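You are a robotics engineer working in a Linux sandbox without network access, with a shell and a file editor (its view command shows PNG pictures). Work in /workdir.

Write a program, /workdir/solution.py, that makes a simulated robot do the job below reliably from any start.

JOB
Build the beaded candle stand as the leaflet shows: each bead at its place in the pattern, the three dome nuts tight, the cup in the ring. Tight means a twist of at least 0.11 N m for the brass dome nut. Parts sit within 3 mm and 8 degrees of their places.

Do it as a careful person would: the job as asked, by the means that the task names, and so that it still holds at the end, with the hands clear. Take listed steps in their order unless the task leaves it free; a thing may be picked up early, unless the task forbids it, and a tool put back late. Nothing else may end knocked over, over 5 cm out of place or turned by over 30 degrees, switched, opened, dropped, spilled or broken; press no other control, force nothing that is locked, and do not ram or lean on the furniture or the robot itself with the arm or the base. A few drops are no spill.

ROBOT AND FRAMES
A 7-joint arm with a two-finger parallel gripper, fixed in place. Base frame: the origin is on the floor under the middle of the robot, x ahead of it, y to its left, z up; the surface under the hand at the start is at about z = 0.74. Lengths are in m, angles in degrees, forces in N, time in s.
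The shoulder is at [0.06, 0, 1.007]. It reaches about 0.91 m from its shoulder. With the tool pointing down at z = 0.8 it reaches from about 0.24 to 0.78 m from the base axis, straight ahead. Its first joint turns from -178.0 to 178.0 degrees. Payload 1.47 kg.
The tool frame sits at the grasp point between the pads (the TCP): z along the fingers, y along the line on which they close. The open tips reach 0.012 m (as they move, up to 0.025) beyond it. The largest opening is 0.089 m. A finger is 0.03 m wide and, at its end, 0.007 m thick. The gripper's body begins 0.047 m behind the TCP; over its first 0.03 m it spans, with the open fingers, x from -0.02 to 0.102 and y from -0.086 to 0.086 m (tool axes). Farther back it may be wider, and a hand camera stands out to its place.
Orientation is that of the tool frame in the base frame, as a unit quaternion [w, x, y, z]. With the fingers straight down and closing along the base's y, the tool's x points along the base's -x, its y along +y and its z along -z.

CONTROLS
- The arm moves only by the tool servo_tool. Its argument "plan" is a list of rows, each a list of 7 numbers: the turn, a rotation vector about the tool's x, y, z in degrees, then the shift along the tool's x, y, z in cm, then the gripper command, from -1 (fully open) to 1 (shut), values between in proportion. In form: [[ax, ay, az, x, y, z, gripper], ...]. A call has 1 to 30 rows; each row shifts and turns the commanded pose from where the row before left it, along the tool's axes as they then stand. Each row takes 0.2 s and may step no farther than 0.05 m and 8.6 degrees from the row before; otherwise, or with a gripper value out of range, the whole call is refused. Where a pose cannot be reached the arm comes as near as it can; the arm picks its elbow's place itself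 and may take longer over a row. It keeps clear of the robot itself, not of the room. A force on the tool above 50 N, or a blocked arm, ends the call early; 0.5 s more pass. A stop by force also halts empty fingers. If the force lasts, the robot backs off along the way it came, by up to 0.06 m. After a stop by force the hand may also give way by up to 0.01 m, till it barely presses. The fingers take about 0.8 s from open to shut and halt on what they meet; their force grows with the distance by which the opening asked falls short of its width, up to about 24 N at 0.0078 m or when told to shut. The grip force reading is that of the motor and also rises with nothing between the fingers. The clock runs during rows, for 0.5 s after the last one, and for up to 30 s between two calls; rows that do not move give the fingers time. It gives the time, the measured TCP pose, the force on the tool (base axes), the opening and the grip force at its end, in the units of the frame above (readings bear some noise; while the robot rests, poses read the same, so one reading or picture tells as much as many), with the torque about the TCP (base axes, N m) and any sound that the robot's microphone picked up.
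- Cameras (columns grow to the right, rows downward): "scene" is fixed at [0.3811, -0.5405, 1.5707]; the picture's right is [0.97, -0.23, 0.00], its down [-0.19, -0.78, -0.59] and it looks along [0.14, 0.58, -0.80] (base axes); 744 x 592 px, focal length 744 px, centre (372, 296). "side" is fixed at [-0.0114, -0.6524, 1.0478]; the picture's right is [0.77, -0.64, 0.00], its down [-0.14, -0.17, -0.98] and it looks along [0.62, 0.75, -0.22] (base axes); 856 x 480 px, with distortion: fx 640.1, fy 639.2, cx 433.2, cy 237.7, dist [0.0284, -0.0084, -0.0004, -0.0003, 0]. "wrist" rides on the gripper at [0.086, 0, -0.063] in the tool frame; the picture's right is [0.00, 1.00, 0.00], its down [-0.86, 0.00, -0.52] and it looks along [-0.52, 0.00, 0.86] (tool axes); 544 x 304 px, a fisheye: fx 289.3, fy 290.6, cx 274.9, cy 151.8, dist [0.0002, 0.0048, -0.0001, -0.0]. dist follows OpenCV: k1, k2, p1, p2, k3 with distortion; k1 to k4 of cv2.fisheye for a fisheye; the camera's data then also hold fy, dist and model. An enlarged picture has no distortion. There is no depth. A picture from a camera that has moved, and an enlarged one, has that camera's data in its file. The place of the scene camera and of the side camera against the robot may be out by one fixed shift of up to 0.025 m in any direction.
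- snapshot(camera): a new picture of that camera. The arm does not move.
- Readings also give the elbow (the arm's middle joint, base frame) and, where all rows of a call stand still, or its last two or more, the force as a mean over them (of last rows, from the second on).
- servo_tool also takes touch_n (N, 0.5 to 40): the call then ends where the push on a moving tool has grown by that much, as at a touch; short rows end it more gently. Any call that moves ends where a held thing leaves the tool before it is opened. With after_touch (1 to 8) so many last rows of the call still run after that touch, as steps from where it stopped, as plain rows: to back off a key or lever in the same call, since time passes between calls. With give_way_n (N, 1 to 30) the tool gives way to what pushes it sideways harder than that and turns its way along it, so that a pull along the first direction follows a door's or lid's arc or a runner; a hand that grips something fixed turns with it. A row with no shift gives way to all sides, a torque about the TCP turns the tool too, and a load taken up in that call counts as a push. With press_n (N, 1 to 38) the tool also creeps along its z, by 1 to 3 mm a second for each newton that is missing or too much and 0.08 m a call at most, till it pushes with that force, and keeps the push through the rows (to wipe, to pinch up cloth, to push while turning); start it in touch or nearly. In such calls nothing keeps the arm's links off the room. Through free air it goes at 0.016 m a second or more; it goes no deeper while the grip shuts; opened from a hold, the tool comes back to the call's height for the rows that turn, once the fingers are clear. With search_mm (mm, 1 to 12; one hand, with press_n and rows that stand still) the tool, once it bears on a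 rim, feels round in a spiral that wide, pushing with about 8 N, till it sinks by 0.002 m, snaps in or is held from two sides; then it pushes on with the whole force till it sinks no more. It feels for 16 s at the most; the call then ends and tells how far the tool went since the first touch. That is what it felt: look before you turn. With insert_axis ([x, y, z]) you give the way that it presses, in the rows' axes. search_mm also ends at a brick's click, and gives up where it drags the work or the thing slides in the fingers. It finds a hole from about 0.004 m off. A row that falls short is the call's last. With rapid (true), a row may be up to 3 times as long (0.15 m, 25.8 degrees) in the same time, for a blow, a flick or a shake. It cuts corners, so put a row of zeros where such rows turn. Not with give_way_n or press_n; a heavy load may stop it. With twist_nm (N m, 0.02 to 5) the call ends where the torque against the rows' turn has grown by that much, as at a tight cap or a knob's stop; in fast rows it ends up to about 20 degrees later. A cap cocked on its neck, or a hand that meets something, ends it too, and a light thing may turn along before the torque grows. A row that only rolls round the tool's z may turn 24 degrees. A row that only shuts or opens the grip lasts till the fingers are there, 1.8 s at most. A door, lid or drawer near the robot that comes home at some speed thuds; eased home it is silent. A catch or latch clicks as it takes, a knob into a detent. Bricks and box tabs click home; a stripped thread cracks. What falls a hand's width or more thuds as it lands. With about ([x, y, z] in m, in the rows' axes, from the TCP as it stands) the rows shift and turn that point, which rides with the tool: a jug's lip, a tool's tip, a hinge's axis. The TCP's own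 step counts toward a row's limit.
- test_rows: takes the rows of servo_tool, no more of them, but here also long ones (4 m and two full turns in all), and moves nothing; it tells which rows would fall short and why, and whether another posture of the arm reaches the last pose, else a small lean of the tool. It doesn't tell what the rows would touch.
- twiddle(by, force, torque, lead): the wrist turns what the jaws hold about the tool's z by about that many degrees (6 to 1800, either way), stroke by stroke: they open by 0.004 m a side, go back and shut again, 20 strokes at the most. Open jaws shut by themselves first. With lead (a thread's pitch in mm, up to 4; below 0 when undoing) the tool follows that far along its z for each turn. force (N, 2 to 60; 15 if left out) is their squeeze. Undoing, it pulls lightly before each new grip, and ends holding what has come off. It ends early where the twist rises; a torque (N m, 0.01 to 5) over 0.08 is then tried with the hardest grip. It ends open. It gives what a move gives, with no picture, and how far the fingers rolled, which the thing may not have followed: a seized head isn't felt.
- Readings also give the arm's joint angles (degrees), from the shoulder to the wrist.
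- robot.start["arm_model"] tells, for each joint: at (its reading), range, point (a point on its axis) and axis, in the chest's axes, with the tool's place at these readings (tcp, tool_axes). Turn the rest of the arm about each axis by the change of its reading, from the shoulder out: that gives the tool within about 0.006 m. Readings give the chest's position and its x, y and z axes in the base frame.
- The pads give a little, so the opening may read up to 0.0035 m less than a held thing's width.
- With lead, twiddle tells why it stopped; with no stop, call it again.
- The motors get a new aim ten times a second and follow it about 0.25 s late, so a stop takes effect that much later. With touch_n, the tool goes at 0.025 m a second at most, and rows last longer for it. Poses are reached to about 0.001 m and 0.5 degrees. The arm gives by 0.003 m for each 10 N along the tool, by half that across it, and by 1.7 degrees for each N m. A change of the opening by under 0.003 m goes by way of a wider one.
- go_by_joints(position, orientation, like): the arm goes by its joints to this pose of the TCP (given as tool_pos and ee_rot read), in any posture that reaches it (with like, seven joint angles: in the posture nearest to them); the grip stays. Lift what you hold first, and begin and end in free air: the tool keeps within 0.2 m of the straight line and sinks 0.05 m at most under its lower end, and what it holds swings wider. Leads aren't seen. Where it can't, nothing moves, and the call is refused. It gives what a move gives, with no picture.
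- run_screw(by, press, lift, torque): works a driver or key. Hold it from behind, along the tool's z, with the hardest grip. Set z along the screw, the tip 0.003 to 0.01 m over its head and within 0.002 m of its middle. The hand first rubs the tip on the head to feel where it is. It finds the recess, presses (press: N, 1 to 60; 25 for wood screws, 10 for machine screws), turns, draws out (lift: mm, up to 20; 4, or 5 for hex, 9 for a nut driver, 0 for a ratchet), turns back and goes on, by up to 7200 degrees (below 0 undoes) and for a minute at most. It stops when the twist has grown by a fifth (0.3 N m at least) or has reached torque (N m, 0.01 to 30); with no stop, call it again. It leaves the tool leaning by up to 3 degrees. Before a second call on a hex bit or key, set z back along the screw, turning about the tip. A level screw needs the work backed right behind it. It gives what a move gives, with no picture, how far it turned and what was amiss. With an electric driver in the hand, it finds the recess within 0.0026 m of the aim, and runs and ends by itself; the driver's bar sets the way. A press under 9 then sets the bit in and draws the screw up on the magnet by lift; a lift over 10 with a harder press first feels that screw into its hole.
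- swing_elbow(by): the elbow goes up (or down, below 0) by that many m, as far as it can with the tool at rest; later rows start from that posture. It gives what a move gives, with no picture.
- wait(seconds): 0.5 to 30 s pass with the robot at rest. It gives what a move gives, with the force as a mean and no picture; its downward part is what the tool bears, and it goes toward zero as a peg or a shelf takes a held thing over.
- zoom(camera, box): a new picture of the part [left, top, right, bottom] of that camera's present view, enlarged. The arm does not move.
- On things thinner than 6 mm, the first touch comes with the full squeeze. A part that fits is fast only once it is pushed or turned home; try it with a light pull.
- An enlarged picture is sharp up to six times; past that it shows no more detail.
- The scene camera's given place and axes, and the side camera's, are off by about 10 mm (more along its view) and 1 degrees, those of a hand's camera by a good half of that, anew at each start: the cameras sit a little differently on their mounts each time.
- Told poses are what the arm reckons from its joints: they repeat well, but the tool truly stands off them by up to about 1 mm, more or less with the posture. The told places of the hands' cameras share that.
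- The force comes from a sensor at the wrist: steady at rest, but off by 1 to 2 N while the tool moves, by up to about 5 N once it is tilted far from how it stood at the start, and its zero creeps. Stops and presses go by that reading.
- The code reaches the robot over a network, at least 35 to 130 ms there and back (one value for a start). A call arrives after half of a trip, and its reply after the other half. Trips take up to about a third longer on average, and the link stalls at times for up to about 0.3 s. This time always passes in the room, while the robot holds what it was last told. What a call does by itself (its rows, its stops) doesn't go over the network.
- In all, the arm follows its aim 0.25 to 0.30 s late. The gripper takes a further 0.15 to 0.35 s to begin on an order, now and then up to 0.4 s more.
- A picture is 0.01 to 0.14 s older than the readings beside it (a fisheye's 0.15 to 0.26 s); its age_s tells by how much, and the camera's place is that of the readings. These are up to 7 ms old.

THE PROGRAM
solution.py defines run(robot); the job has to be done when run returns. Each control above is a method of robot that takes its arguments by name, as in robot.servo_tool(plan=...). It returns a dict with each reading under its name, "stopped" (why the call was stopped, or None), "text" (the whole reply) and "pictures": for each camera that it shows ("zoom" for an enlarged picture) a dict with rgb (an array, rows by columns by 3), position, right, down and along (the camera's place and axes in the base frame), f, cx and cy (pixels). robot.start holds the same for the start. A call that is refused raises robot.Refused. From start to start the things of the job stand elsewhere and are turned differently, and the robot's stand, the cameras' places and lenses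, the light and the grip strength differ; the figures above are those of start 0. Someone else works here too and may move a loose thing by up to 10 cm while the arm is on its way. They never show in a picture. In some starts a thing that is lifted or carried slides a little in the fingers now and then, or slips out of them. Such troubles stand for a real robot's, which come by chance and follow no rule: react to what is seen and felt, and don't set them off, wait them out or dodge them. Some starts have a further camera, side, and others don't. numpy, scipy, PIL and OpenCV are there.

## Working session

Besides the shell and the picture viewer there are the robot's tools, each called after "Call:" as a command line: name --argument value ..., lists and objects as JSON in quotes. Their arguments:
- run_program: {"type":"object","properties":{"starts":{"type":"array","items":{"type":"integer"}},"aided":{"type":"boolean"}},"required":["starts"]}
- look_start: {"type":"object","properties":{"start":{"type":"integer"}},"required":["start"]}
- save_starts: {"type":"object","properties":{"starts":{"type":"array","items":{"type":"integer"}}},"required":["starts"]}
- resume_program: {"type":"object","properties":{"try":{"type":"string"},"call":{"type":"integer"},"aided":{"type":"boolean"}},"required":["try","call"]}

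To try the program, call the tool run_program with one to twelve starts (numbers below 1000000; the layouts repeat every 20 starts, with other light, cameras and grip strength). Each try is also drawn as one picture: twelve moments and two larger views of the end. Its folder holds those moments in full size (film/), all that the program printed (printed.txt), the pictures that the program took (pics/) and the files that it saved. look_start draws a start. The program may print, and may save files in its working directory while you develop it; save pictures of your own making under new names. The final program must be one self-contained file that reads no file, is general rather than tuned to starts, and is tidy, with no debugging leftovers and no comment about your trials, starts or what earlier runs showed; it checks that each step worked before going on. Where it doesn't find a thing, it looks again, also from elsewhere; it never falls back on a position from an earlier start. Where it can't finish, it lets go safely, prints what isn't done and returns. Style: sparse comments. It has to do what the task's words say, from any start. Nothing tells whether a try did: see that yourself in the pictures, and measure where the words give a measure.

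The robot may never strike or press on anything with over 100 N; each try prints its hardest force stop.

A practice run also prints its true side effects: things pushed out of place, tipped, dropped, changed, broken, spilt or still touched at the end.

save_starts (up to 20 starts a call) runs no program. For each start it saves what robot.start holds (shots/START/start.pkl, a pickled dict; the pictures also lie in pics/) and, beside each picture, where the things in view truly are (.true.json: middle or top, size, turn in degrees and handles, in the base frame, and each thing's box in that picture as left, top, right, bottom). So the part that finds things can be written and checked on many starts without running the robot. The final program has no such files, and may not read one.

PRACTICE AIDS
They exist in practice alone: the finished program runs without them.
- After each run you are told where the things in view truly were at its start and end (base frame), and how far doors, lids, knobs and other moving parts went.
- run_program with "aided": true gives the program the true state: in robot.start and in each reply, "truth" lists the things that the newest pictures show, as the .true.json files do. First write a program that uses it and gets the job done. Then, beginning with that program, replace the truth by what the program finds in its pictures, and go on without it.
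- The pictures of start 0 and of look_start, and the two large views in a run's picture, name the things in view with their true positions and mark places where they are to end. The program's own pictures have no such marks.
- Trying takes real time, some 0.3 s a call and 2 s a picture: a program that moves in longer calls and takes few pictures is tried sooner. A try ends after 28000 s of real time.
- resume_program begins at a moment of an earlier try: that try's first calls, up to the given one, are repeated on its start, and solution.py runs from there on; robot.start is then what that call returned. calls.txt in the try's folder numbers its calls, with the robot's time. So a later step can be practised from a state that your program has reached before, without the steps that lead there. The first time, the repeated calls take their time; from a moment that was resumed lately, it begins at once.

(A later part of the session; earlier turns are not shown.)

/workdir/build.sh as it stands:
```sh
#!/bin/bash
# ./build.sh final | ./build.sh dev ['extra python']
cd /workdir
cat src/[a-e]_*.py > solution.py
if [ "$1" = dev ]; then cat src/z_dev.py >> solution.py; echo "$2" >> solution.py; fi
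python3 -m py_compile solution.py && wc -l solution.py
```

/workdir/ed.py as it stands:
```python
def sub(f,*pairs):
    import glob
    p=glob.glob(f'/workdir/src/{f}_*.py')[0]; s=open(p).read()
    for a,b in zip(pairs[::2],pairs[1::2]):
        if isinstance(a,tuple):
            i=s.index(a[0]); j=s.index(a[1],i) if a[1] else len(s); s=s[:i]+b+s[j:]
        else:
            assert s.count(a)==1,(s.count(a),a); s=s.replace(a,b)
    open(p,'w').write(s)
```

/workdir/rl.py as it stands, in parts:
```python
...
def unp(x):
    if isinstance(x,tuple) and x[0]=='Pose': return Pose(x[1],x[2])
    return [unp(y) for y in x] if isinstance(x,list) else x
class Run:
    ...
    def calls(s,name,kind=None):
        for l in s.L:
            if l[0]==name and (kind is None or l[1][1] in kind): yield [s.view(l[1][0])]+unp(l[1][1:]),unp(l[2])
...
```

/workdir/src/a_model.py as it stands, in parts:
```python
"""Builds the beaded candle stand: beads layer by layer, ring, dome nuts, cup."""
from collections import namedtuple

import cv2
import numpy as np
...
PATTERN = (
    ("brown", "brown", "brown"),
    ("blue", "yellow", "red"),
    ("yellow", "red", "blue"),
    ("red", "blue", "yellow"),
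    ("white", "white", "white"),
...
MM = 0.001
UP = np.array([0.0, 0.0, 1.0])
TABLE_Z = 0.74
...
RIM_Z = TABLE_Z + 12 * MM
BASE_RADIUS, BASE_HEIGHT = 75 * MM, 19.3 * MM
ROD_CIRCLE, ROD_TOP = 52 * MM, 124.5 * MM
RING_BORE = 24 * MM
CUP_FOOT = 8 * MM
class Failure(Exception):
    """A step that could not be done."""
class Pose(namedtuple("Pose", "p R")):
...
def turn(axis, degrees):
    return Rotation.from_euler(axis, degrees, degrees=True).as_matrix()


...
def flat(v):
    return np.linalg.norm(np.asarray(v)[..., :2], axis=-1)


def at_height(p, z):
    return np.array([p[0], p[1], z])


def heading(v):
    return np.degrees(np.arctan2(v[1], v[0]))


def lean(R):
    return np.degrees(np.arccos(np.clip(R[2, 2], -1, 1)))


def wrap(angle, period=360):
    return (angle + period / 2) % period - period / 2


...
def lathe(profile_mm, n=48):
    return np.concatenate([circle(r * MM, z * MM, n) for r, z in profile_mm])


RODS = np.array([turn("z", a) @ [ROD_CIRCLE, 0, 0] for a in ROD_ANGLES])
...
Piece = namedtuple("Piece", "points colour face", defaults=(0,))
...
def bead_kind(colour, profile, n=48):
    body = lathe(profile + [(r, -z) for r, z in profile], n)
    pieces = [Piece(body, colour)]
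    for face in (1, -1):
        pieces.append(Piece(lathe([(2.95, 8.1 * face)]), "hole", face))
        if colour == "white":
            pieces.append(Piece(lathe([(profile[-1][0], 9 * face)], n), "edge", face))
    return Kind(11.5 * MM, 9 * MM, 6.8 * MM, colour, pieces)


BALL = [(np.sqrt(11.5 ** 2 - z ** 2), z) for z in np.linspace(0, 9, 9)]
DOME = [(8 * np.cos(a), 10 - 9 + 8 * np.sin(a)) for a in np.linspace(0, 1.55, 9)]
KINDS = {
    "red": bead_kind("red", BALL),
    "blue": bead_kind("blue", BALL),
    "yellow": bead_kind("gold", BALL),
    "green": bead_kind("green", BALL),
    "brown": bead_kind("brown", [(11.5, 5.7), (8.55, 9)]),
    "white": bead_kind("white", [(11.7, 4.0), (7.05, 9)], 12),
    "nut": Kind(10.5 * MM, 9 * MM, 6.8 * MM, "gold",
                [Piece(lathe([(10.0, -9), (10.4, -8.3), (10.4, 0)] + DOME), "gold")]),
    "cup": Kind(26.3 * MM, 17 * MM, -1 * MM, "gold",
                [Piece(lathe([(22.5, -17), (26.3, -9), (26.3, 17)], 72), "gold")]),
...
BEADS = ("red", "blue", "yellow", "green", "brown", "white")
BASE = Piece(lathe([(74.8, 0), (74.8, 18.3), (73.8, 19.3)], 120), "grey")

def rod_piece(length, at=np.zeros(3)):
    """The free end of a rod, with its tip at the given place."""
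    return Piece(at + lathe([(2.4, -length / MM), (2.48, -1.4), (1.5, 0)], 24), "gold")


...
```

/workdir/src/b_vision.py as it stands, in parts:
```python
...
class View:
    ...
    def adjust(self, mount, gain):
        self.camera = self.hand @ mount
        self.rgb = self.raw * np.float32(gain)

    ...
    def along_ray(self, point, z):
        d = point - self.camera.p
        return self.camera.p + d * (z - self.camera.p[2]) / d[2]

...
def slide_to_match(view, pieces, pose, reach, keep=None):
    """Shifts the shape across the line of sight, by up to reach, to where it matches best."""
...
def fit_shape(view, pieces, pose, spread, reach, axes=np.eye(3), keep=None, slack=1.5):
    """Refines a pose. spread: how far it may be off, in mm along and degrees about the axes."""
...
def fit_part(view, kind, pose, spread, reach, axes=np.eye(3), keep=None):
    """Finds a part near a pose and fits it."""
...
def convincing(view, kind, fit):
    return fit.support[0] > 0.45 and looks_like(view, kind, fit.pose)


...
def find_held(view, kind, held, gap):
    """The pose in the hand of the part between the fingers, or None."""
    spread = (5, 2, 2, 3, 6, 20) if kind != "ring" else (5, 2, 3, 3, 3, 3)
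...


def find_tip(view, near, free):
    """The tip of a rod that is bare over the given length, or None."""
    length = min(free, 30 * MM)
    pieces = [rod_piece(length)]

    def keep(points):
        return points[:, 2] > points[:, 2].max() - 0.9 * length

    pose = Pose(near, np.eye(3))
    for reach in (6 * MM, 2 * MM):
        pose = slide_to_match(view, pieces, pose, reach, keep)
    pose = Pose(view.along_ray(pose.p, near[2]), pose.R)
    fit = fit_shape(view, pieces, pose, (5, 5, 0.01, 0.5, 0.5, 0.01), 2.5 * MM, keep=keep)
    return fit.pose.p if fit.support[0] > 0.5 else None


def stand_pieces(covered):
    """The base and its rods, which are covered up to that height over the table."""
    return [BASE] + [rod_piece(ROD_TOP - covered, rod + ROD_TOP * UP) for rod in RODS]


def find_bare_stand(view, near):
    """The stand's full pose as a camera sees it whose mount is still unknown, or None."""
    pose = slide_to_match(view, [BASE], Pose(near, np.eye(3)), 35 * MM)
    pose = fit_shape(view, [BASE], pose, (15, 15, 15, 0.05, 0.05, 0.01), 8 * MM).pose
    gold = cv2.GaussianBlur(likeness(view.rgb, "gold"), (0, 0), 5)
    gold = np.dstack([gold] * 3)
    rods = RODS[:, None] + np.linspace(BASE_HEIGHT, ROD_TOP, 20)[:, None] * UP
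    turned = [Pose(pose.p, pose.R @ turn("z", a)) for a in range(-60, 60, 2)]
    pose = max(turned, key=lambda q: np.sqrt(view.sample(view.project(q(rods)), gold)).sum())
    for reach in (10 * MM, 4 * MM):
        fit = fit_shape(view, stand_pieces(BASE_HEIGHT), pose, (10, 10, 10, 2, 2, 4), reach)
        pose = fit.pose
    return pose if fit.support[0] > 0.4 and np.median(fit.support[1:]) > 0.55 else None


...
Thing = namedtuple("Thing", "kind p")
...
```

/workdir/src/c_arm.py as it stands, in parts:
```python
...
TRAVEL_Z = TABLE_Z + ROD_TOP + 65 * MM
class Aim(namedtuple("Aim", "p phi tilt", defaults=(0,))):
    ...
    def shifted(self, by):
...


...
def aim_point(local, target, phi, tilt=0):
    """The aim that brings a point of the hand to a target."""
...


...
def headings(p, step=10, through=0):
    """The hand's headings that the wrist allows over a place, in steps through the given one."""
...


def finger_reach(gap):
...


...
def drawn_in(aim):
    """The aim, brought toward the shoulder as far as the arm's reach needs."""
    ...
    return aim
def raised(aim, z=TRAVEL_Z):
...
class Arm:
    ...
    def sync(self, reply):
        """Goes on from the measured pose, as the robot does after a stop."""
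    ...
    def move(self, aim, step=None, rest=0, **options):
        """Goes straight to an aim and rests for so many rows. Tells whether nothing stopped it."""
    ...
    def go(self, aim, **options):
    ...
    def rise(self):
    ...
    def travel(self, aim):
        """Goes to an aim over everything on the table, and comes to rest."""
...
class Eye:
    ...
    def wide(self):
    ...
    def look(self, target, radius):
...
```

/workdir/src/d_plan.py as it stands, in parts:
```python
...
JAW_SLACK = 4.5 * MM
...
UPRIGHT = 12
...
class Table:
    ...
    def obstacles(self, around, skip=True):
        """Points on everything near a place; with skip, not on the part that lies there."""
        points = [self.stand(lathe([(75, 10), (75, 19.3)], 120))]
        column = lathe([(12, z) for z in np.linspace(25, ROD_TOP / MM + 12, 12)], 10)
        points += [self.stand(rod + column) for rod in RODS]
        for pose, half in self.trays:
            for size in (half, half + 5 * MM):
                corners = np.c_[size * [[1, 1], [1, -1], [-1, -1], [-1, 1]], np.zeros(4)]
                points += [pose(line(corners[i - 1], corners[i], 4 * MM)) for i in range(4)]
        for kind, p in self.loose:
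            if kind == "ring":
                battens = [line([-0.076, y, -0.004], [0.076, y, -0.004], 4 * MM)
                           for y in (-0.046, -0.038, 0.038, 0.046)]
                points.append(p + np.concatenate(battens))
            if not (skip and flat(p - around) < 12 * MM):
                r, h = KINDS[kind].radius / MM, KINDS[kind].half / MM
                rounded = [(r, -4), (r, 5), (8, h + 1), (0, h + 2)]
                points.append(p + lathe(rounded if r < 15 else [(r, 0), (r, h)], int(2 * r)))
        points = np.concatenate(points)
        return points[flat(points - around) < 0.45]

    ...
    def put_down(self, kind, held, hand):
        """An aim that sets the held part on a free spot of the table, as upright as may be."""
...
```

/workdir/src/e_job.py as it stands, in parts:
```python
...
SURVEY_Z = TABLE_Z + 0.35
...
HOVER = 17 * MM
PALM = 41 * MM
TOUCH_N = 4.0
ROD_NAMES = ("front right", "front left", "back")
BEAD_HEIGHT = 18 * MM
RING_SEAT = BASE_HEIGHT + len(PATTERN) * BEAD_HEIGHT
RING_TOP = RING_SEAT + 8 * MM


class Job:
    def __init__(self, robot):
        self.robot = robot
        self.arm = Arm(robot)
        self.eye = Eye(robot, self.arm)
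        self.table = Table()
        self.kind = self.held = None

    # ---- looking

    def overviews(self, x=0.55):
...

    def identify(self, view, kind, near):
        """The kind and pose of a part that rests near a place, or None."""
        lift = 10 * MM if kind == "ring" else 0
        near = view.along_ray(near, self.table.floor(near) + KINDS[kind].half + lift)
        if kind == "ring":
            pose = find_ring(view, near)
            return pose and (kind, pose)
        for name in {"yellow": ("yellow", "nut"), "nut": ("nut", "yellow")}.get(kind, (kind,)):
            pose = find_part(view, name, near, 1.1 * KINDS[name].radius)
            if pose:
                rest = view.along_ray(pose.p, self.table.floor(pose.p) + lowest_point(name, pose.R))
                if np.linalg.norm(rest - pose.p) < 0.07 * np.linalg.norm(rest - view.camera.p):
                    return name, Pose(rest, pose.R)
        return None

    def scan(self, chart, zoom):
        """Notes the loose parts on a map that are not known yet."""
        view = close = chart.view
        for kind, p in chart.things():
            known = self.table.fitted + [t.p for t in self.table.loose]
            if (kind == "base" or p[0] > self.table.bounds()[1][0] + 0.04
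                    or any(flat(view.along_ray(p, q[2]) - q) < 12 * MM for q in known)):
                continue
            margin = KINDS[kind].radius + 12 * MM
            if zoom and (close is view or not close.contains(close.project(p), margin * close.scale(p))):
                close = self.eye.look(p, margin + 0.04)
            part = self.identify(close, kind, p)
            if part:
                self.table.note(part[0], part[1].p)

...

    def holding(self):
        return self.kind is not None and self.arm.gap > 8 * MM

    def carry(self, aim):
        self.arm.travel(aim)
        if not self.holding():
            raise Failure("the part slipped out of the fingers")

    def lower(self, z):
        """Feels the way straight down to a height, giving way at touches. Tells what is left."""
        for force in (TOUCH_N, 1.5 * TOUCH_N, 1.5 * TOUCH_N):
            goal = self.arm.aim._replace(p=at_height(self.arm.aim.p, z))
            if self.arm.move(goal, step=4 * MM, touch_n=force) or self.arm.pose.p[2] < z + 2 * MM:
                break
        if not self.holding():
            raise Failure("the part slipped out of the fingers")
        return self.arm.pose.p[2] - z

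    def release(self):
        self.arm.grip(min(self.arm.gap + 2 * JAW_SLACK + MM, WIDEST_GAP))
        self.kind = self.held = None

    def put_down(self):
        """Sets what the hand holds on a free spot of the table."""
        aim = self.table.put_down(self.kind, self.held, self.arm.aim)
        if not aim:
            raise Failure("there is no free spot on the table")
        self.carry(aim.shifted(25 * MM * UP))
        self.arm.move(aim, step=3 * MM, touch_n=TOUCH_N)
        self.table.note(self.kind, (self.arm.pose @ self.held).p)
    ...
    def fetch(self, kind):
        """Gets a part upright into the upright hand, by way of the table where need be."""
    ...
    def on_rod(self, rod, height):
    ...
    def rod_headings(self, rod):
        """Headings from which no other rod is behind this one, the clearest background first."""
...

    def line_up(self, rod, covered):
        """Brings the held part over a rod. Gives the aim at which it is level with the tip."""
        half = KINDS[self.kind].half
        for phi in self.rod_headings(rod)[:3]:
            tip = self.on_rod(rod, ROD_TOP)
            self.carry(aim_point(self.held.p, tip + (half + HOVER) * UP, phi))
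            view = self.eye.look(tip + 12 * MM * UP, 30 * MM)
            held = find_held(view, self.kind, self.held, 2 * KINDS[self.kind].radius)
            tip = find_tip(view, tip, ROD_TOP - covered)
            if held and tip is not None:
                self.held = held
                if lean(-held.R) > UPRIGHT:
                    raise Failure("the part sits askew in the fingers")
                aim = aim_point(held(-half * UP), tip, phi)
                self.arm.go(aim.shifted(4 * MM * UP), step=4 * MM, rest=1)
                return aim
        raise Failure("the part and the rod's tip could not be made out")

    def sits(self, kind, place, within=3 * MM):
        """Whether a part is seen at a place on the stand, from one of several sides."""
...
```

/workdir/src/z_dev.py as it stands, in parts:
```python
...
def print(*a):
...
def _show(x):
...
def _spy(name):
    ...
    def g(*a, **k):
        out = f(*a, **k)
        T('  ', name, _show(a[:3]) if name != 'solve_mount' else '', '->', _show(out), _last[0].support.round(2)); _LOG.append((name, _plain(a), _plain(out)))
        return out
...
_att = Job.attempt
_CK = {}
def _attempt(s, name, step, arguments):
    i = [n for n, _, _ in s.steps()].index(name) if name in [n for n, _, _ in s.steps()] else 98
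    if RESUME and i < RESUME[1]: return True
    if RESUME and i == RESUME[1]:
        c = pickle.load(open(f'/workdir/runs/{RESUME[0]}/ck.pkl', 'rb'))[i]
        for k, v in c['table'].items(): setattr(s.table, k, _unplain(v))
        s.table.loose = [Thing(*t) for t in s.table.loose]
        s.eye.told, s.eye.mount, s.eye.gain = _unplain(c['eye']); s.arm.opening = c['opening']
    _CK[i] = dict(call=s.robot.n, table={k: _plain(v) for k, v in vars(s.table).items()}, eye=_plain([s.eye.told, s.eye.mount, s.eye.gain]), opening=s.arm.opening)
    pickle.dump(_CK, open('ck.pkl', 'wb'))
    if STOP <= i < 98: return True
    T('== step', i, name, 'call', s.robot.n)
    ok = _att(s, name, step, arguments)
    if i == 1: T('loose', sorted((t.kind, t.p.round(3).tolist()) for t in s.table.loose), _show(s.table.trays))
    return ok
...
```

```bash
cd /workdir && cat > e1.py <<'E'
from ed import sub
sub('a','75 * MM, 19.3 * MM','75 * MM, 19 * MM','52 * MM, 124.5 * MM','52 * MM, 125 * MM',
'(74.8, 18.3), (73.8, 19.3)','(74.8, 18), (73.8, 19)',
'(2.95, 8.1 * face)','(2.95, 8.25 * face)',
'DOME = [(8 * np.cos(a), 10 - 9 + 8 * np.sin(a)) for a in np.linspace(0, 1.55, 9)]\n',
'DOME_NUT = [(10.4, -9), (10.3, 0), (7.7, 3), (6.7, 5), (4.9, 7), (3, 8.4), (0.5, 9)]\n',
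'[(11.5, 5.7), (8.55, 9)]','[(11.6, 6.0), (8.6, 9)]',
'[(11.7, 4.0), (7.05, 9)]','[(11.6, 4.05), (7.05, 9)]',
'''"gold",
                [Piece(lathe([(10.0, -9), (10.4, -8.3), (10.4, 0)] + DOME), "gold")]),''','"gold", [Piece(lathe(DOME_NUT), "gold")]),',
'17 * MM, -1 * MM','17 * MM, -3 * MM')
sub('b',('def stand_pieces(covered):','def find_bare_stand'),
'''def stand_pieces(fitted=()):
    """The base, the rods' bare ends, and the parts on them that the ring does not hide."""
    pieces = [BASE]
    for rod in RODS:
        covered = max([BASE_HEIGHT] + [p[2] + KINDS[kind].half for kind, p in fitted
                                       if kind == "ring" or flat(p - rod) < MM])
        if covered < ROD_TOP:
            pieces.append(rod_piece(ROD_TOP - covered, rod + ROD_TOP * UP))
    for kind, p in reversed(fitted):
        body = KINDS[kind].pieces[0]
        pieces.append(body._replace(points=body.points + p))
        if kind == "ring":
            break
    return pieces


def find_stand(view, fitted, pose, reach):
    """The pose of the partly built stand, if it is within reach of the given one, or None."""
    while reach > 3 * MM:
        pose = Pose(view.along_ray(slide_to_match(view, [BASE], pose, reach).p, TABLE_Z), pose.R)
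        reach /= 3
    pieces = stand_pieces(fitted)
    fits = [fit_shape(view, pieces, Pose(pose.p, pose.R @ turn("z", angle)),
                      (5, 5, 0.01, 0.01, 0.01, 3), 3 * MM) for angle in range(-40, 41, 5)]
    best = max(fits, key=lambda fit: fit.score)
    return best.pose if best.support[0] > 0.2 and np.sort(best.support)[-3] > 0.4 else None


''','stand_pieces(BASE_HEIGHT)','stand_pieces()')
sub('d','(75, 19.3)','(75, 19)')
sub('e','known = self.table.fitted + [t.p for t in self.table.loose]',
'known = [self.table.stand(t.p) for t in self.table.fitted] + [t.p for t in self.table.loose]',
'        self.kind = self.held = None\n\n    # ---- looking','        self.kind = self.held = None\n        self.retrying = False\n\n    # ---- looking',
'    def identify(self, view, kind, near):',
'''    def locate_stand(self):
        """Measures again where the stand is, for it slides at a light push."""
        table, phi = self.table, 90 if self.arm.aim.phi > 0 else -90
        for phi, from_afar in ((phi, False), (phi, True), (-phi, True)):
            pose = table.stand
            if from_afar:
                self.arm.travel(drawn_in(aim_point([-0.1, 0, 0], at_height(pose.p, SURVEY_Z), phi)))
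                pose = find_stand(self.eye.wide(), table.fitted, pose, 0.12) or pose
            self.arm.travel(aim_point([-0.02, 0, 0], at_height(pose.p, TRAVEL_Z + 0.02), phi))
            pose = find_stand(self.eye.wide(), table.fitted, pose, 12 * MM)
            if pose:
                table.stand = pose
                return
        raise Failure("the stand could not be made out")

    def seen_at(self, kind, place, play=2.5 * MM):
        """The pose of a part that is at a place of the stand, within some play in height, or None."""
        phi_now = self.arm.aim.phi
        sides = sorted(headings(self.table.stand.p, 60, phi_now), key=lambda a: abs(a - phi_now))
        for count, phi in enumerate(sides[:4]):
            if count == 1:
                self.locate_stand()
            due = self.table.stand @ Pose(place, np.eye(3))
            z = max(TRAVEL_Z, due.p[2] + 1.6 * KINDS[kind].radius)
            self.arm.travel(aim_point([-0.02, 0, 0], at_height(due.p, z), phi))
            pose = find_fitted(self.eye.look(due.p, 1.3 * KINDS[kind].radius + 0.015), kind, due)
            if pose and flat(pose.p - due.p) < 3 * MM and abs(pose.p[2] - due.p[2]) < play:
                return pose
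        return None

    def identify(self, view, kind, near):''',
('    def holding(self):','    def release(self):'),
'''    def holding(self):
        return self.kind is not None and self.arm.gap > 6 * MM

    def check_hold(self):
        if not self.holding():
            raise Failure("the part slipped out of the fingers")

    def carry(self, aim):
        self.arm.travel(aim)
        self.check_hold()

    def insert(self, aim, depth, enough):
        """From over an aim, feels the way down by a depth, and to the sides where it meets a rim."""
        arm = self.arm
        arm.go(aim.shifted(4 * MM * UP), step=4 * MM, rest=1)
        for offset in SEARCH:
            for force in (TOUCH_N, 1.5 * TOUCH_N):
                goal = arm.aim._replace(p=at_height(arm.aim.p, aim.p[2] - depth))
                arm.move(goal, step=min(4 * MM, depth / 5), touch_n=force)
                self.check_hold()
                reached = aim.p[2] - arm.pose.p[2]
                if reached > min(depth - 2 * MM, 2 * enough):
                    break
            if reached > enough:
                return
            arm.move(aim.shifted(aim.pose.R @ offset + max(2 * MM - reached, 0) * UP), step=MM, rest=1)
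        raise Failure(f"the {self.kind} part did not go in")

''',
('    def line_up(self, rod, covered):',None),
'''    def gauge(self, view):
        """Measures how the held part sits in the fingers. Tells whether it was made out."""
        gap = self.arm.gap if self.kind == "ring" else 2 * KINDS[self.kind].radius
        held = find_held(view, self.kind, self.held, gap)
        if held:
            self.held = held
            if lean(-held.R) > UPRIGHT:
                raise Failure("the part sits askew in the fingers")
        return bool(held)

    def underside_to(self, target, phi):
        return aim_point(self.held(-KINDS[self.kind].half * UP), target, phi)

    def line_up(self, rod, covered):
        """Brings the held part over a rod. Gives the aim at which it is level with the tip."""
        for phi in self.rod_headings(rod)[:3]:
            tip = self.on_rod(rod, ROD_TOP)
            self.carry(self.underside_to(tip + HOVER * UP, phi))
            view = self.eye.look(tip + 12 * MM * UP, 30 * MM)
            tip = find_tip(view, tip, ROD_TOP - covered)
            if self.gauge(view) and tip is not None:
                return self.underside_to(tip, phi)
        raise Failure("the part and the rod's tip could not be made out")

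    def thread_bead(self, kind, rod, covered):
        self.fetch(kind)
        aim = self.line_up(rod, covered)
        self.insert(aim, min(ROD_TOP - covered - MM, self.held.p[2] + BEAD_HEIGHT / 2 + PALM), 12 * MM)
        self.release()

    def ring_over_rods(self, height):
        ring = self.arm.aim.pose @ self.held
        swing = wrap(heading(self.table.stand.R[:, 0]) - heading(ring.R[:, 0]), 120)
        return self.underside_to(self.table.stand(height * UP), self.arm.aim.phi + swing)

    def set_ring(self):
        self.locate_stand()
        self.fetch("ring")
        self.carry(self.ring_over_rods(ROD_TOP + HOVER))
        if not self.gauge(self.eye.look((self.arm.pose @ self.held).p, 0.1)):
            raise Failure("the ring could not be made out in the hand")
        self.insert(self.ring_over_rods(ROD_TOP), ROD_TOP - RING_SEAT - MM, 7 * MM)
        self.release()

    def set_cup(self):
        self.locate_stand()
        ring = self.seen_at("ring", RING_PLACE)
        if not ring:
            raise Failure("the ring could not be made out")
        bore = at_height(ring.p, TABLE_Z + RING_TOP)
        self.fetch("cup")
        for phi in sorted(headings(bore, 60, heading(self.table.stand.R[:, 0])), key=abs)[:3]:
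            self.carry(self.underside_to(bore + 30 * MM * UP, phi))
            if self.gauge(self.eye.look((self.arm.pose @ self.held).p, 0.05)):
                self.insert(self.underside_to(bore, phi), CUP_FOOT + MM, CUP_FOOT - 3 * MM)
                self.release()
                return
        raise Failure("the cup could not be made out in the hand")

    def fit(self, kind, place, mount):
        """Mounts a part, unless a try that broke off has left it there, and sees that it sits."""
        if not (self.retrying and self.seen_at(kind, place)):
            mount()
            if not self.seen_at(kind, place):
                raise Failure("the part is not at its place")
        self.table.fitted.append(Thing(kind, place))

    def twiddle(self, **options):
        reply = self.robot.twiddle(**options)
        self.arm.sync(reply)
        self.arm.opening = self.arm.gap
        self.kind = self.held = None
        return reply

    def fit_nut(self, rod):
        place = RODS[rod] + (RING_TOP + KINDS["nut"].half) * UP
        self.locate_stand()
        nut = self.retrying and self.seen_at("nut", place + 2 * MM * UP, 5 * MM)
        if nut:
            self.arm.opening = 2 * (KINDS["nut"].radius + JAW_SLACK)
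            local = (finger_reach(2 * KINDS["nut"].radius) - KINDS["nut"].depth + MM) * UP
            aim = aim_point(local, nut.p, self.rod_headings(rod)[0])
            self.arm.travel(aim.shifted(25 * MM * UP))
            self.arm.go(aim, touch_n=TOUCH_N)
        else:
            self.fetch("nut")
            self.insert(self.line_up(rod, RING_TOP), 4 * MM, 2 * MM)
        for _ in range(4):
            stopped = self.twiddle(by=1080, lead=PITCH, torque=TIGHT)["stopped"]
            if stopped:
                break
        if "torque asked for" not in (stopped or ""):
            raise Failure(f"the nut did not get tight ({stopped})")
        if not self.seen_at("nut", place):
            raise Failure("the nut is not down on the ring")
        self.table.fitted.append(Thing("nut", place))

    def steps(self):
        yield "finding the stand", self.calibrate
        yield "finding the parts", self.survey
        for level, colours in enumerate(PATTERN):
            covered = BASE_HEIGHT + level * BEAD_HEIGHT
            for rod, colour in enumerate(colours):
                place = RODS[rod] + (covered + BEAD_HEIGHT / 2) * UP
                yield (f"{colour} bead on the {ROD_NAMES[rod]} rod",
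                       partial(self.fit, colour, place, partial(self.thread_bead, colour, rod, covered)))
        yield "ring", partial(self.fit, "ring", RING_PLACE, self.set_ring)
        for rod, name in enumerate(ROD_NAMES):
            yield f"dome nut on the {name} rod", partial(self.fit_nut, rod)
        yield "cup", partial(self.fit, "cup", CUP_PLACE, self.set_cup)

    def recover(self):
        """Gets the hand empty and over everything."""
        arm = self.arm
        if self.holding() and arm.aim.p[2] < TRAVEL_Z - 2 * MM:
            if not arm.move(raised(arm.aim), touch_n=1.5 * TOUCH_N):
                self.release()
        arm.rise()
        if self.holding():
            self.put_down()
        elif self.kind:
            self.table.loose = []
        self.kind = self.held = None

    def attempt(self, name, step):
        for count in range(5):
            self.retrying = count > 0
            try:
                self.recover()
                step()
                return True
            except (Failure, self.robot.Refused) as trouble:
                print(f"{name}: {trouble}")
        return False

    def withdraw(self):
        self.arm.go(raised(self.arm.aim, SURVEY_Z))


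def run(robot):
    job = Job(robot)
    steps = list(job.steps())
    while steps and job.attempt(*steps[0]):
        steps.pop(0)
    job.attempt("withdrawing", job.withdraw)
    print("Not done: " + "; ".join(name for name, _ in steps) if steps else "The stand is built.")
''',
'RING_TOP = RING_SEAT + 8 * MM\n','''RING_TOP = RING_SEAT + 2 * KINDS["ring"].half
RING_PLACE = (RING_SEAT + KINDS["ring"].half) * UP
CUP_PLACE = (RING_TOP - CUP_FOOT + KINDS["cup"].half) * UP
PITCH, TIGHT = 0.8, 0.16
SEARCH = 0.9 * MM * np.array([[1, 0, 0], [-1, 0, 0], [0, 1, 0], [0, -1, 0], [0, 0, 0]])
''')
sub('a','from collections import namedtuple\n','from collections import namedtuple\nfrom functools import partial\n')
sub('b','def find_tip(view, near, free):','''def find_fitted(view, kind, due):
    """The pose of a part that should be on the stand, or None."""
    fit = fit_part(view, kind, due, (1, 1, 3, 0.3, 0.3, 20), 4 * MM)
    return fit.pose if convincing(view, kind, fit) else None


def find_tip(view, near, free):''')
sub('z','def _attempt(s, name, step, arguments):','def _attempt(s, name, step):',
"[n for n, _, _ in s.steps()].index(name) if name in [n for n, _, _ in s.steps()]","[n for n, _ in s.steps()].index(name) if name in [n for n, _ in s.steps()]",
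'_att(s, name, step, arguments)','_att(s, name, step)',
"s.table.loose = [Thing(*t) for t in s.table.loose]","s.table.loose = [Thing(*t) for t in s.table.loose]; s.table.fitted = [Thing(*t) for t in s.table.fitted]",
"_show(a[:3]) if name != 'solve_mount' else ''","_show(a[:3]) if name not in ('solve_mount', 'find_stand') else ''")
E
python3 e1.py && ./build.sh dev; grep -n "lower(" src/*.py; cat t14.py | head -40
```

```text
1515 solution.py
from off import *
g=np.array([1.004,1,.966])
L5=pickle.load(open('runs/005_start10/log.pkl','rb'));L6=pickle.load(open('runs/006_start10/log.pkl','rb'))
T=truth(10);ims=[]
rng=np.random.default_rng(0)
for l in L5[:11]+L6[:4]+L6[5:9]:
    v=mk(l[1],l[2],FIX10,g); k=l[0]
    if k in BEADS:
        c=min([c for kk,c in T if kk==k],key=lambda c:np.linalg.norm(v.project(c)-272))
    else:
        c=v.along_ray(v.camera.p+v.camera.R@np.r_[(272-v.centre)/v.f,1],0.749 if k=='nut' else 0.765)
    t0=time.process_time(); p=find_part(v,k,c+np.r_[rng.uniform(-.007,.007,2),0])
    print(k,c.round(4),p and (((p.p-c)*1e3).round(1),round(lean(p.R),1)),round(time.process_time()-t0,2),round(v.scale(c)*MM,1))
    im=draw(v,KINDS[k].pieces,p); ims.append(im)
mont.mont(ims,'tmp/a.png',5,0.55)
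```

```bash
cd /workdir && cat > t33.py <<'E'
from rl import *
r=Run('009_start10'); ck=pickle.load(open(r.d+'/ck.pkl','rb'))[2]; m=unp(ck['eye'][1]); st=unp(ck['table']['stand'])
rng=np.random.default_rng(0)
for a,o in r.calls('find_bare_stand'):
    v=a[0]; v.adjust(m,ck['eye'][2])
    for reach in (.012,.12):
        p=Pose(st.p+np.r_[rng.uniform(-.6,.6,2)*reach,0],st.R@turn('z',rng.uniform(-25,25)))
        t=time.process_time(); q=find_stand(v,[],p,reach); print(v.n,reach,q and (((q.p-st.p)/MM).round(2),round(heading(q.R[:,0])-heading(st.R[:,0]),2)),round(time.process_time()-t,2))
E
python3 t33.py; grep -h "sits" runs/009_start*/trace.txt runs/010_start10/trace.txt | grep -v "##" | sed 's/lean.*->/->/; s/lean.*yaw//' | cut -c1-170
```

```text
6 0.012 (array([-0.15,  0.02, -0.  ]), -0.03) 0.13
6 0.12 (array([-0.15,  0.02, -0.  ]), -0.03) 0.14
8 0.012 (array([0.08, 0.01, 0.  ]), -0.02) 0.12
8 0.12 (array([0.06, 0.01, 0.  ]), -0.0) 0.13
10 0.012 (array([-0.06,  0.13,  0.  ]), 0.12) 0.12
10 0.12 (array([-0.06,  0.13,  0.  ]), 0.13) 0.13
12 0.012 (array([ 0.01, -0.18,  0.  ]), -0.01) 0.12
12 0.12 (array([ 0.01, -0.17,  0.  ]), -0.0) 0.13
14 0.012 (array([-0.03,  0.16, -0.  ]), -0.14) 0.12
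14 0.12 (array([-0.03,  0.17, -0.  ]), -0.16) 0.13
   sits (pic91, brown, [ 0.6314 -0.0648  0.7683] -> ([ 0.6328 -0.0657  0.771 ]  -2.3, [0.8112 0.2723 0.    ], 0.36522256245769136)
   sits (pic93, brown, [ 0.6314 -0.0648  0.7683] -> ([ 0.6314 -0.0657  0.7708]  -0.1, [0.8314 0.2646 0.    ], 0.3826328839130596)
   sits (pic129, brown, [0.6312 0.0253 0.7683] -> ([0.6326 0.0256 0.7699]  0.8, [0.8653 0.1076 0.    ], 0.36006535375486237)
   sits (pic200, brown, [ 0.7093 -0.0196  0.7683] -> ([ 0.7106 -0.0194  0.7705]  2.4, [0.8378 0.2955 0.    ], 0.4002064653337183)
   sits (pic266, blue, [ 0.6314 -0.0648  0.7863] -> ([ 0.6311 -0.0649  0.7869]  -1.7, [0.8975 0.537  0.    ], 0.5468505097628068)
   sits (pic284, yellow, [0.6312 0.0253 0.7863] -> ([0.6312 0.0263 0.7866]  -0.7, [0.86   0.3421 0.    ], 0.4391651395245448)
   sits (pic302, red, [ 0.7093 -0.0196  0.7863] -> ([ 0.7093 -0.0199  0.7867]  -2.2, [0.905  0.3394 0.    ], 0.48321017057691856)
   sits (pic320, yellow, [ 0.6314 -0.0648  0.8043] -> ([ 0.6312 -0.0647  0.8049]  -1.0, [0.9325 0.3861 0.    ], 0.5274899338513392)
   sits (pic340, red, [0.6312 0.0253 0.8043] -> ([0.6304 0.0252 0.8035]  -0.2, [0.8748 0.3282 0.    ], 0.4489233352560334)
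   sits (pic358, blue, [ 0.7093 -0.0196  0.8043] -> ([ 0.7092 -0.0196  0.8051]  -2.4, [0.917  0.4767 0.    ], 0.5446173784292793)
   sits (pic77, brown, [ 0.5802 -0.0651  0.7683] -> ([ 0.5801 -0.0648  0.7707]  0.1, [0.7654 0.2228 0.    ], 0.3015962170373003)
   sits (pic95, brown, [0.5802 0.025  0.7683] -> ([0.5804 0.0251 0.7707]  0.8, [0.8593 0.1938 0.    ], 0.38505388774036675)
   sits (pic127, brown, [ 0.6582 -0.02    0.7683] -> ([ 0.6588 -0.0205  0.7709]  -1.0, [0.8458 0.2043 0.    ], 0.3753797425838126)
   sits (pic195, blue, [ 0.5802 -0.0651  0.7863] -> ([ 0.5792 -0.0647  0.786 ]  0.9, [0.8461 0.5105 0.    ], 0.48584569020222007)
   sits (pic213, yellow, [0.5802 0.025  0.7863] -> ([0.5797 0.0256 0.7866]  2.4, [0.8701 0.3343 0.    ], 0.44646327950784837)
   sits (pic231, red, [ 0.6582 -0.02    0.7863] -> ([ 0.6572 -0.0203  0.7867]  1.9, [0.8979 0.2474 0.    ], 0.4429925295227235)
   sits (pic249, yellow, [ 0.5802 -0.0651  0.8043] -> ([ 0.579  -0.0655  0.804 ]  -0.3, [0.8319 0.4029 0.    ], 0.43295070042590444)
   sits (pic267, red, [0.5802 0.025  0.8043] -> ([0.5789 0.0251 0.8033]  -0.0, [0.872  0.2562 0.    ], 0.4202248865737168)
   sits (pic285, blue, [ 0.6582 -0.02    0.8043] -> ([ 0.6575 -0.0202  0.8044]  -1.6, [0.9031 0.5475 0.    ], 0.5561617032477771)
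   sits (pic303, red, [ 0.5802 -0.0651  0.8223] -> ([ 0.5782 -0.0656  0.821 ]  5.1, [0.8594 0.3953 0.    ], 0.4577221214535281)
   sits (pic335, blue, [0.5802 0.025  0.8223] -> ([0.5797 0.0246 0.822 ]  0.4, [0.8703 0.5755 0.    ], 0.5334363561544458)
   sits (pic352, yellow, [ 0.6582 -0.02    0.8223] -> ([ 0.658  -0.02    0.8229]  0.5, [0.9254 0.3782 0.    ], 0.5175302018825795)
   sits (pic393, white, [ 0.5802 -0.0651  0.8403] -> ([ 0.5797 -0.0649  0.8393]  20.0, [0.8712 0.468  0.6579 0.     0.    ], 0.7536039475151608)
   sits (pic410, white, [0.5802 0.025  0.8403] -> ([0.5794 0.025  0.8394]  -0.2, [0.8478 0.3498 0.643  0.     0.    ], 0.6727321087722075)
   sits (pic445, white, [ 0.6582 -0.02    0.8403] -> ([ 0.6571 -0.0201  0.8399]  7.9, [0.9372 0.4536 0.5902 0.     0.    ], 0.7466814117695708)
```

```bash
cd /workdir && python3 - <<'E'
from ed import sub
sub('e','''        if not (self.retrying and self.seen_at(kind, place)):
            mount()
            if not self.seen_at(kind, place):''','''        play = 2 * PLAY if kind in BEADS else PLAY
        if not (self.retrying and self.seen_at(kind, place, play)):
            mount()
            if not self.seen_at(kind, place, play):''','play=2.5 * MM','play=PLAY','place + 2 * MM * UP, 5 * MM','place + PLAY * UP, 2 * PLAY','TOUCH_N = 4.0\n','TOUCH_N = 4.0\nPLAY = 2.5 * MM\n')
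E
./build.sh dev
```

```text
1517 solution.py
```

Call:
run_program --starts '[21,22,31,38]'

```text
start 21: the program ran to its end; ended at 619 s after 395 calls; force stops 0; side effects: none; picture: runs/012_start21/film.png
truly, at the start (base frame, m): brown wooden bead middle [0.74, 0.128, 0.757], turned -90.0 degrees; brown wooden bead middle [0.353, 0.068, 0.749], turned -43.0 degrees; brown wooden bead middle [0.632, 0.185, 0.757], turned -90.0 degrees; red round bead middle [0.578, 0.128, 0.757], turned -90.0 degrees; yellow round bead middle [0.449, 0.215, 0.749], turned 172.0 degrees; blue round bead middle [0.578, 0.242, 0.757], turned -90.0 degrees; blue round bead middle [0.685, 0.342, 0.749], turned 35.0 degrees; red round bead middle [0.74, 0.185, 0.757], turned -90.0 degrees; yellow round bead middle [0.409, 0.09, 0.749], turned 140.0 degrees; yellow round bead middle [0.552, 0.193, 0.757], turned 42.0 degrees; blue round bead middle [0.748, 0.234, 0.757], turned 26.0 degrees; red round bead middle [0.686, 0.128, 0.757], turned -90.0 degrees; white faceted bead middle [0.632, 0.128, 0.757], turned -90.0 degrees; white faceted bead middle [0.686, 0.185, 0.757], turned -90.0 degrees; white faceted bead middle [0.632, 0.242, 0.757], turned -90.0 degrees; wooden top ring middle [0.692, -0.22, 0.762], turned -90.0 degrees
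truly, at the end (base frame, m): brown wooden bead middle [0.581, 0.025, 0.768], turned 163.0 degrees; brown wooden bead middle [0.581, -0.065, 0.768], turned 48.0 degrees; brown wooden bead middle [0.66, -0.02, 0.768], turned 44.0 degrees; red round bead middle [0.66, -0.02, 0.786], turned -163.0 degrees; yellow round bead middle [0.582, -0.065, 0.804], turned 169.0 degrees; blue round bead middle [0.581, -0.065, 0.786], turned 2.0 degrees; blue round bead middle [0.685, 0.342, 0.749], turned 35.0 degrees; red round bead middle [0.581, -0.065, 0.822], turned 100.0 degrees; yellow round bead middle [0.582, 0.025, 0.786], turned -151.0 degrees; yellow round bead middle [0.552, 0.193, 0.757], turned 42.0 degrees; blue round bead middle [0.66, -0.021, 0.804], turned -27.0 degrees; red round bead middle [0.582, 0.025, 0.804], turned 27.0 degrees; white faceted bead middle [0.632, 0.128, 0.757], turned -90.0 degrees; white faceted bead middle [0.686, 0.185, 0.757], turned -90.0 degrees; white faceted bead middle [0.632, 0.242, 0.757], turned -90.0 degrees; wooden top ring middle [0.692, -0.22, 0.762], turned -90.0 degrees
blue bead on the back rod: the blue part did not go in
blue bead on the front left rod: the arm fell short
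blue bead on the front left rod: the arm fell short
blue bead on the front left rod: the arm fell short
blue bead on the front left rod: the arm fell short
blue bead on the front left rod: the arm fell short
withdrawing: the arm fell short
withdrawing: the arm fell short
withdrawing: the arm fell short
withdrawing: the arm fell short
withdrawing: the arm fell short
Not done: blue bead on the front left rod; yellow bead on the back rod; white bead on the front right rod; white bead on the front left rod; white bead on the back rod; ring; dome nut on the front right rod; dome nut on the front left rod; dome nut on the back rod; cup

start 22: the program ran to its end; ended at 1168 s after 882 calls; force stops 0; side effects: none; picture: runs/012_start22/film.png
truly, at the start (base frame, m): brown wooden bead middle [0.74, 0.178, 0.757], turned -90.0 degrees; brown wooden bead middle [0.514, 0.26, 0.757], turned 28.0 degrees; brown wooden bead middle [0.632, 0.235, 0.757], turned -90.0 degrees; red round bead middle [0.578, 0.178, 0.757], turned -90.0 degrees; yellow round bead middle [0.344, 0.248, 0.749], turned -55.0 degrees; blue round bead middle [0.578, 0.292, 0.757], turned -90.0 degrees; blue round bead middle [0.58, 0.375, 0.749], turned -22.0 degrees; red round bead middle [0.748, 0.242, 0.757], turned -81.0 degrees; yellow round bead middle [0.445, 0.237, 0.749], turned -112.0 degrees; yellow round bead middle [0.578, 0.235, 0.757], turned -90.0 degrees; blue round bead middle [0.626, 0.402, 0.749], turned -161.0 degrees; red round bead middle [0.686, 0.178, 0.757], turned -90.0 degrees; white faceted bead middle [0.632, 0.178, 0.757], turned -90.0 degrees; white faceted bead middle [0.686, 0.235, 0.757], turned -90.0 degrees; white faceted bead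 middle [0.634, 0.276, 0.757], turned -64.0 degrees; wooden top ring middle [0.692, -0.17, 0.762], turned -90.0 degrees
truly, at the end (base frame, m): brown wooden bead middle [0.581, 0.075, 0.768], turned 103.0 degrees; brown wooden bead middle [0.581, -0.014, 0.768], turned 47.0 degrees; brown wooden bead middle [0.659, 0.03, 0.768], turned 90.0 degrees; red round bead middle [0.66, 0.03, 0.786], turned -163.0 degrees; yellow round bead middle [0.581, 0.076, 0.786], turned -59.0 degrees; blue round bead middle [0.581, -0.015, 0.786], turned 7.0 degrees; blue round bead middle [0.66, 0.03, 0.804], turned 100.0 degrees; red round bead middle [0.582, -0.014, 0.822], turned 108.0 degrees; yellow round bead middle [0.582, -0.015, 0.804], turned -112.0 degrees; yellow round bead middle [0.659, 0.03, 0.822], turned -90.0 degrees; blue round bead middle [0.582, 0.076, 0.822], turned -162.0 degrees; red round bead middle [0.582, 0.076, 0.804], turned -32.0 degrees; white faceted bead middle [0.581, -0.015, 0.84], turned -163.0 degrees; white faceted bead middle [0.659, 0.03, 0.84], turned -89.0 degrees; white faceted bead middle [0.581, 0.075, 0.84], turned 33.0 degrees; wooden top ring middle [0.692, -0.17, 0.762], turned -90.0 degrees
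brown bead on the front left rod: the arm was stopped (stopped in row 1: the held thing left the tool; the commanded pose is now the measured one)
blue bead on the back rod: the part sits askew in the fingers
ring: no ring part is in sight
ring: no ring part is in sight
ring: no ring part is in sight
ring: no ring part is in sight
ring: no ring part is in sight
Not done: ring; dome nut on the front right rod; dome nut on the front left rod; dome nut on the back rod; cup

start 31: the program ran to its end; ended at 1257 s after 534 calls; force stops 0; side effects: none; picture: runs/012_start31/film.png
truly, at the start (base frame, m): brown wooden bead middle [0.731, 0.067, 0.757], turned 151.0 degrees; brown wooden bead middle [0.43, 0.142, 0.749], turned -13.0 degrees; brown wooden bead middle [0.632, 0.135, 0.757], turned -90.0 degrees; red round bead middle [0.578, 0.078, 0.757], turned -90.0 degrees; yellow round bead middle [0.447, 0.182, 0.749], turned 102.0 degrees; blue round bead middle [0.578, 0.192, 0.757], turned -90.0 degrees; blue round bead middle [0.71, 0.213, 0.757], turned 47.0 degrees; red round bead middle [0.756, 0.165, 0.757], turned -132.0 degrees; yellow round bead middle [0.419, 0.086, 0.749], turned -163.0 degrees; yellow round bead middle [0.578, 0.135, 0.757], turned -90.0 degrees; blue round bead middle [0.74, 0.318, 0.749], turned 71.0 degrees; red round bead middle [0.675, 0.092, 0.757], turned 54.0 degrees; white faceted bead middle [0.622, 0.058, 0.757], turned -29.0 degrees; white faceted bead middle [0.686, 0.135, 0.757], turned -90.0 degrees; white faceted bead middle [0.561, 0.293, 0.749], turned -140.0 degrees; wooden top ring middle [0.692, -0.27, 0.762], turned -90.0 degrees
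truly, at the end (base frame, m): brown wooden bead middle [0.659, -0.068, 0.768], turned -167.0 degrees; brown wooden bead middle [0.577, -0.106, 0.768], turned 69.0 degrees; brown wooden bead middle [0.587, -0.016, 0.768], turned -84.0 degrees; red round bead middle [0.66, -0.068, 0.786], turned -98.0 degrees; yellow round bead middle [0.578, -0.105, 0.804], turned 97.0 degrees; blue round bead middle [0.578, -0.105, 0.786], turned -6.0 degrees; blue round bead middle [0.66, -0.068, 0.804], turned 133.0 degrees; red round bead middle [0.578, -0.105, 0.822], turned 57.0 degrees; yellow round bead middle [0.587, -0.016, 0.786], turned -173.0 degrees; yellow round bead middle [0.66, -0.068, 0.822], turned -96.0 degrees; blue round bead middle [0.587, -0.015, 0.822], turned 154.0 degrees; red round bead middle [0.587, -0.016, 0.804], turned 2.0 degrees; white faceted bead middle [0.577, -0.105, 0.84], turned -128.0 degrees; white faceted bead middle [0.587, -0.015, 0.84], turned -95.0 degrees; white faceted bead middle [0.66, -0.068, 0.84], turned 33.0 degrees; wooden top ring middle [0.608, -0.063, 0.853], turned -96.0 degrees
cup: the part is not at its place
The stand is built.

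start 38: the program ran to its end; ended at 563 s after 354 calls; force stops 0; side effects: none; picture: runs/012_start38/film.png
truly, at the start (base frame, m): brown wooden bead middle [0.74, 0.128, 0.757], turned -90.0 degrees; brown wooden bead middle [0.449, 0.18, 0.749], turned 1.0 degrees; brown wooden bead middle [0.632, 0.185, 0.757], turned -90.0 degrees; red round bead middle [0.569, 0.104, 0.757], turned -35.0 degrees; yellow round bead middle [0.453, 0.325, 0.749], turned 82.0 degrees; blue round bead middle [0.556, 0.234, 0.757], turned 165.0 degrees; blue round bead middle [0.763, 0.334, 0.749], turned -179.0 degrees; red round bead middle [0.74, 0.185, 0.757], turned -90.0 degrees; yellow round bead middle [0.507, 0.133, 0.757], turned 68.0 degrees; yellow round bead middle [0.578, 0.185, 0.757], turned -90.0 degrees; blue round bead middle [0.74, 0.242, 0.757], turned -90.0 degrees; red round bead middle [0.677, 0.1, 0.758], turned 45.0 degrees; white faceted bead middle [0.617, 0.112, 0.757], turned 83.0 degrees; white faceted bead middle [0.687, 0.203, 0.757], turned -152.0 degrees; white faceted bead middle [0.565, 0.35, 0.749], turned -49.0 degrees; wooden top ring middle [0.692, -0.22, 0.762], turned -90.0 degrees
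truly, at the end (base frame, m): brown wooden bead middle [0.659, -0.018, 0.768], turned 106.0 degrees; brown wooden bead middle [0.58, -0.063, 0.768], turned -19.0 degrees; brown wooden bead middle [0.581, 0.026, 0.768], turned -40.0 degrees; red round bead middle [0.658, -0.018, 0.786], turned -125.0 degrees; yellow round bead middle [0.453, 0.325, 0.749], turned 82.0 degrees; blue round bead middle [0.581, -0.063, 0.786], turned 107.0 degrees; blue round bead middle [0.763, 0.334, 0.749], turned -179.0 degrees; red round bead middle [0.581, -0.064, 0.822], turned 40.0 degrees; yellow round bead middle [0.58, 0.027, 0.786], turned 70.0 degrees; yellow round bead middle [0.58, -0.063, 0.804], turned -150.0 degrees; blue round bead middle [0.658, -0.018, 0.804], turned 0.0 degrees; red round bead middle [0.58, 0.027, 0.804], turned 167.0 degrees; white faceted bead middle [0.617, 0.113, 0.757], turned 83.0 degrees; white faceted bead middle [0.687, 0.205, 0.757], turned -152.0 degrees; white faceted bead middle [0.565, 0.35, 0.749], turned -49.0 degrees; wooden top ring middle [0.692, -0.22, 0.762], turned -90.0 degrees
red bead on the front left rod: the red part did not go in
blue bead on the front left rod: the arm fell short
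blue bead on the front left rod: the arm fell short
blue bead on the front left rod: the arm fell short
blue bead on the front left rod: the arm fell short
blue bead on the front left rod: the arm fell short
withdrawing: the arm fell short
withdrawing: the arm fell short
withdrawing: the arm fell short
withdrawing: the arm fell short
withdrawing: the arm fell short
Not done: blue bead on the front left rod; yellow bead on the back rod; white bead on the front right rod; white bead on the front left rod; white bead on the back rod; ring; dome nut on the front right rod; dome nut on the front left rod; dome nut on the back rod; cup
```

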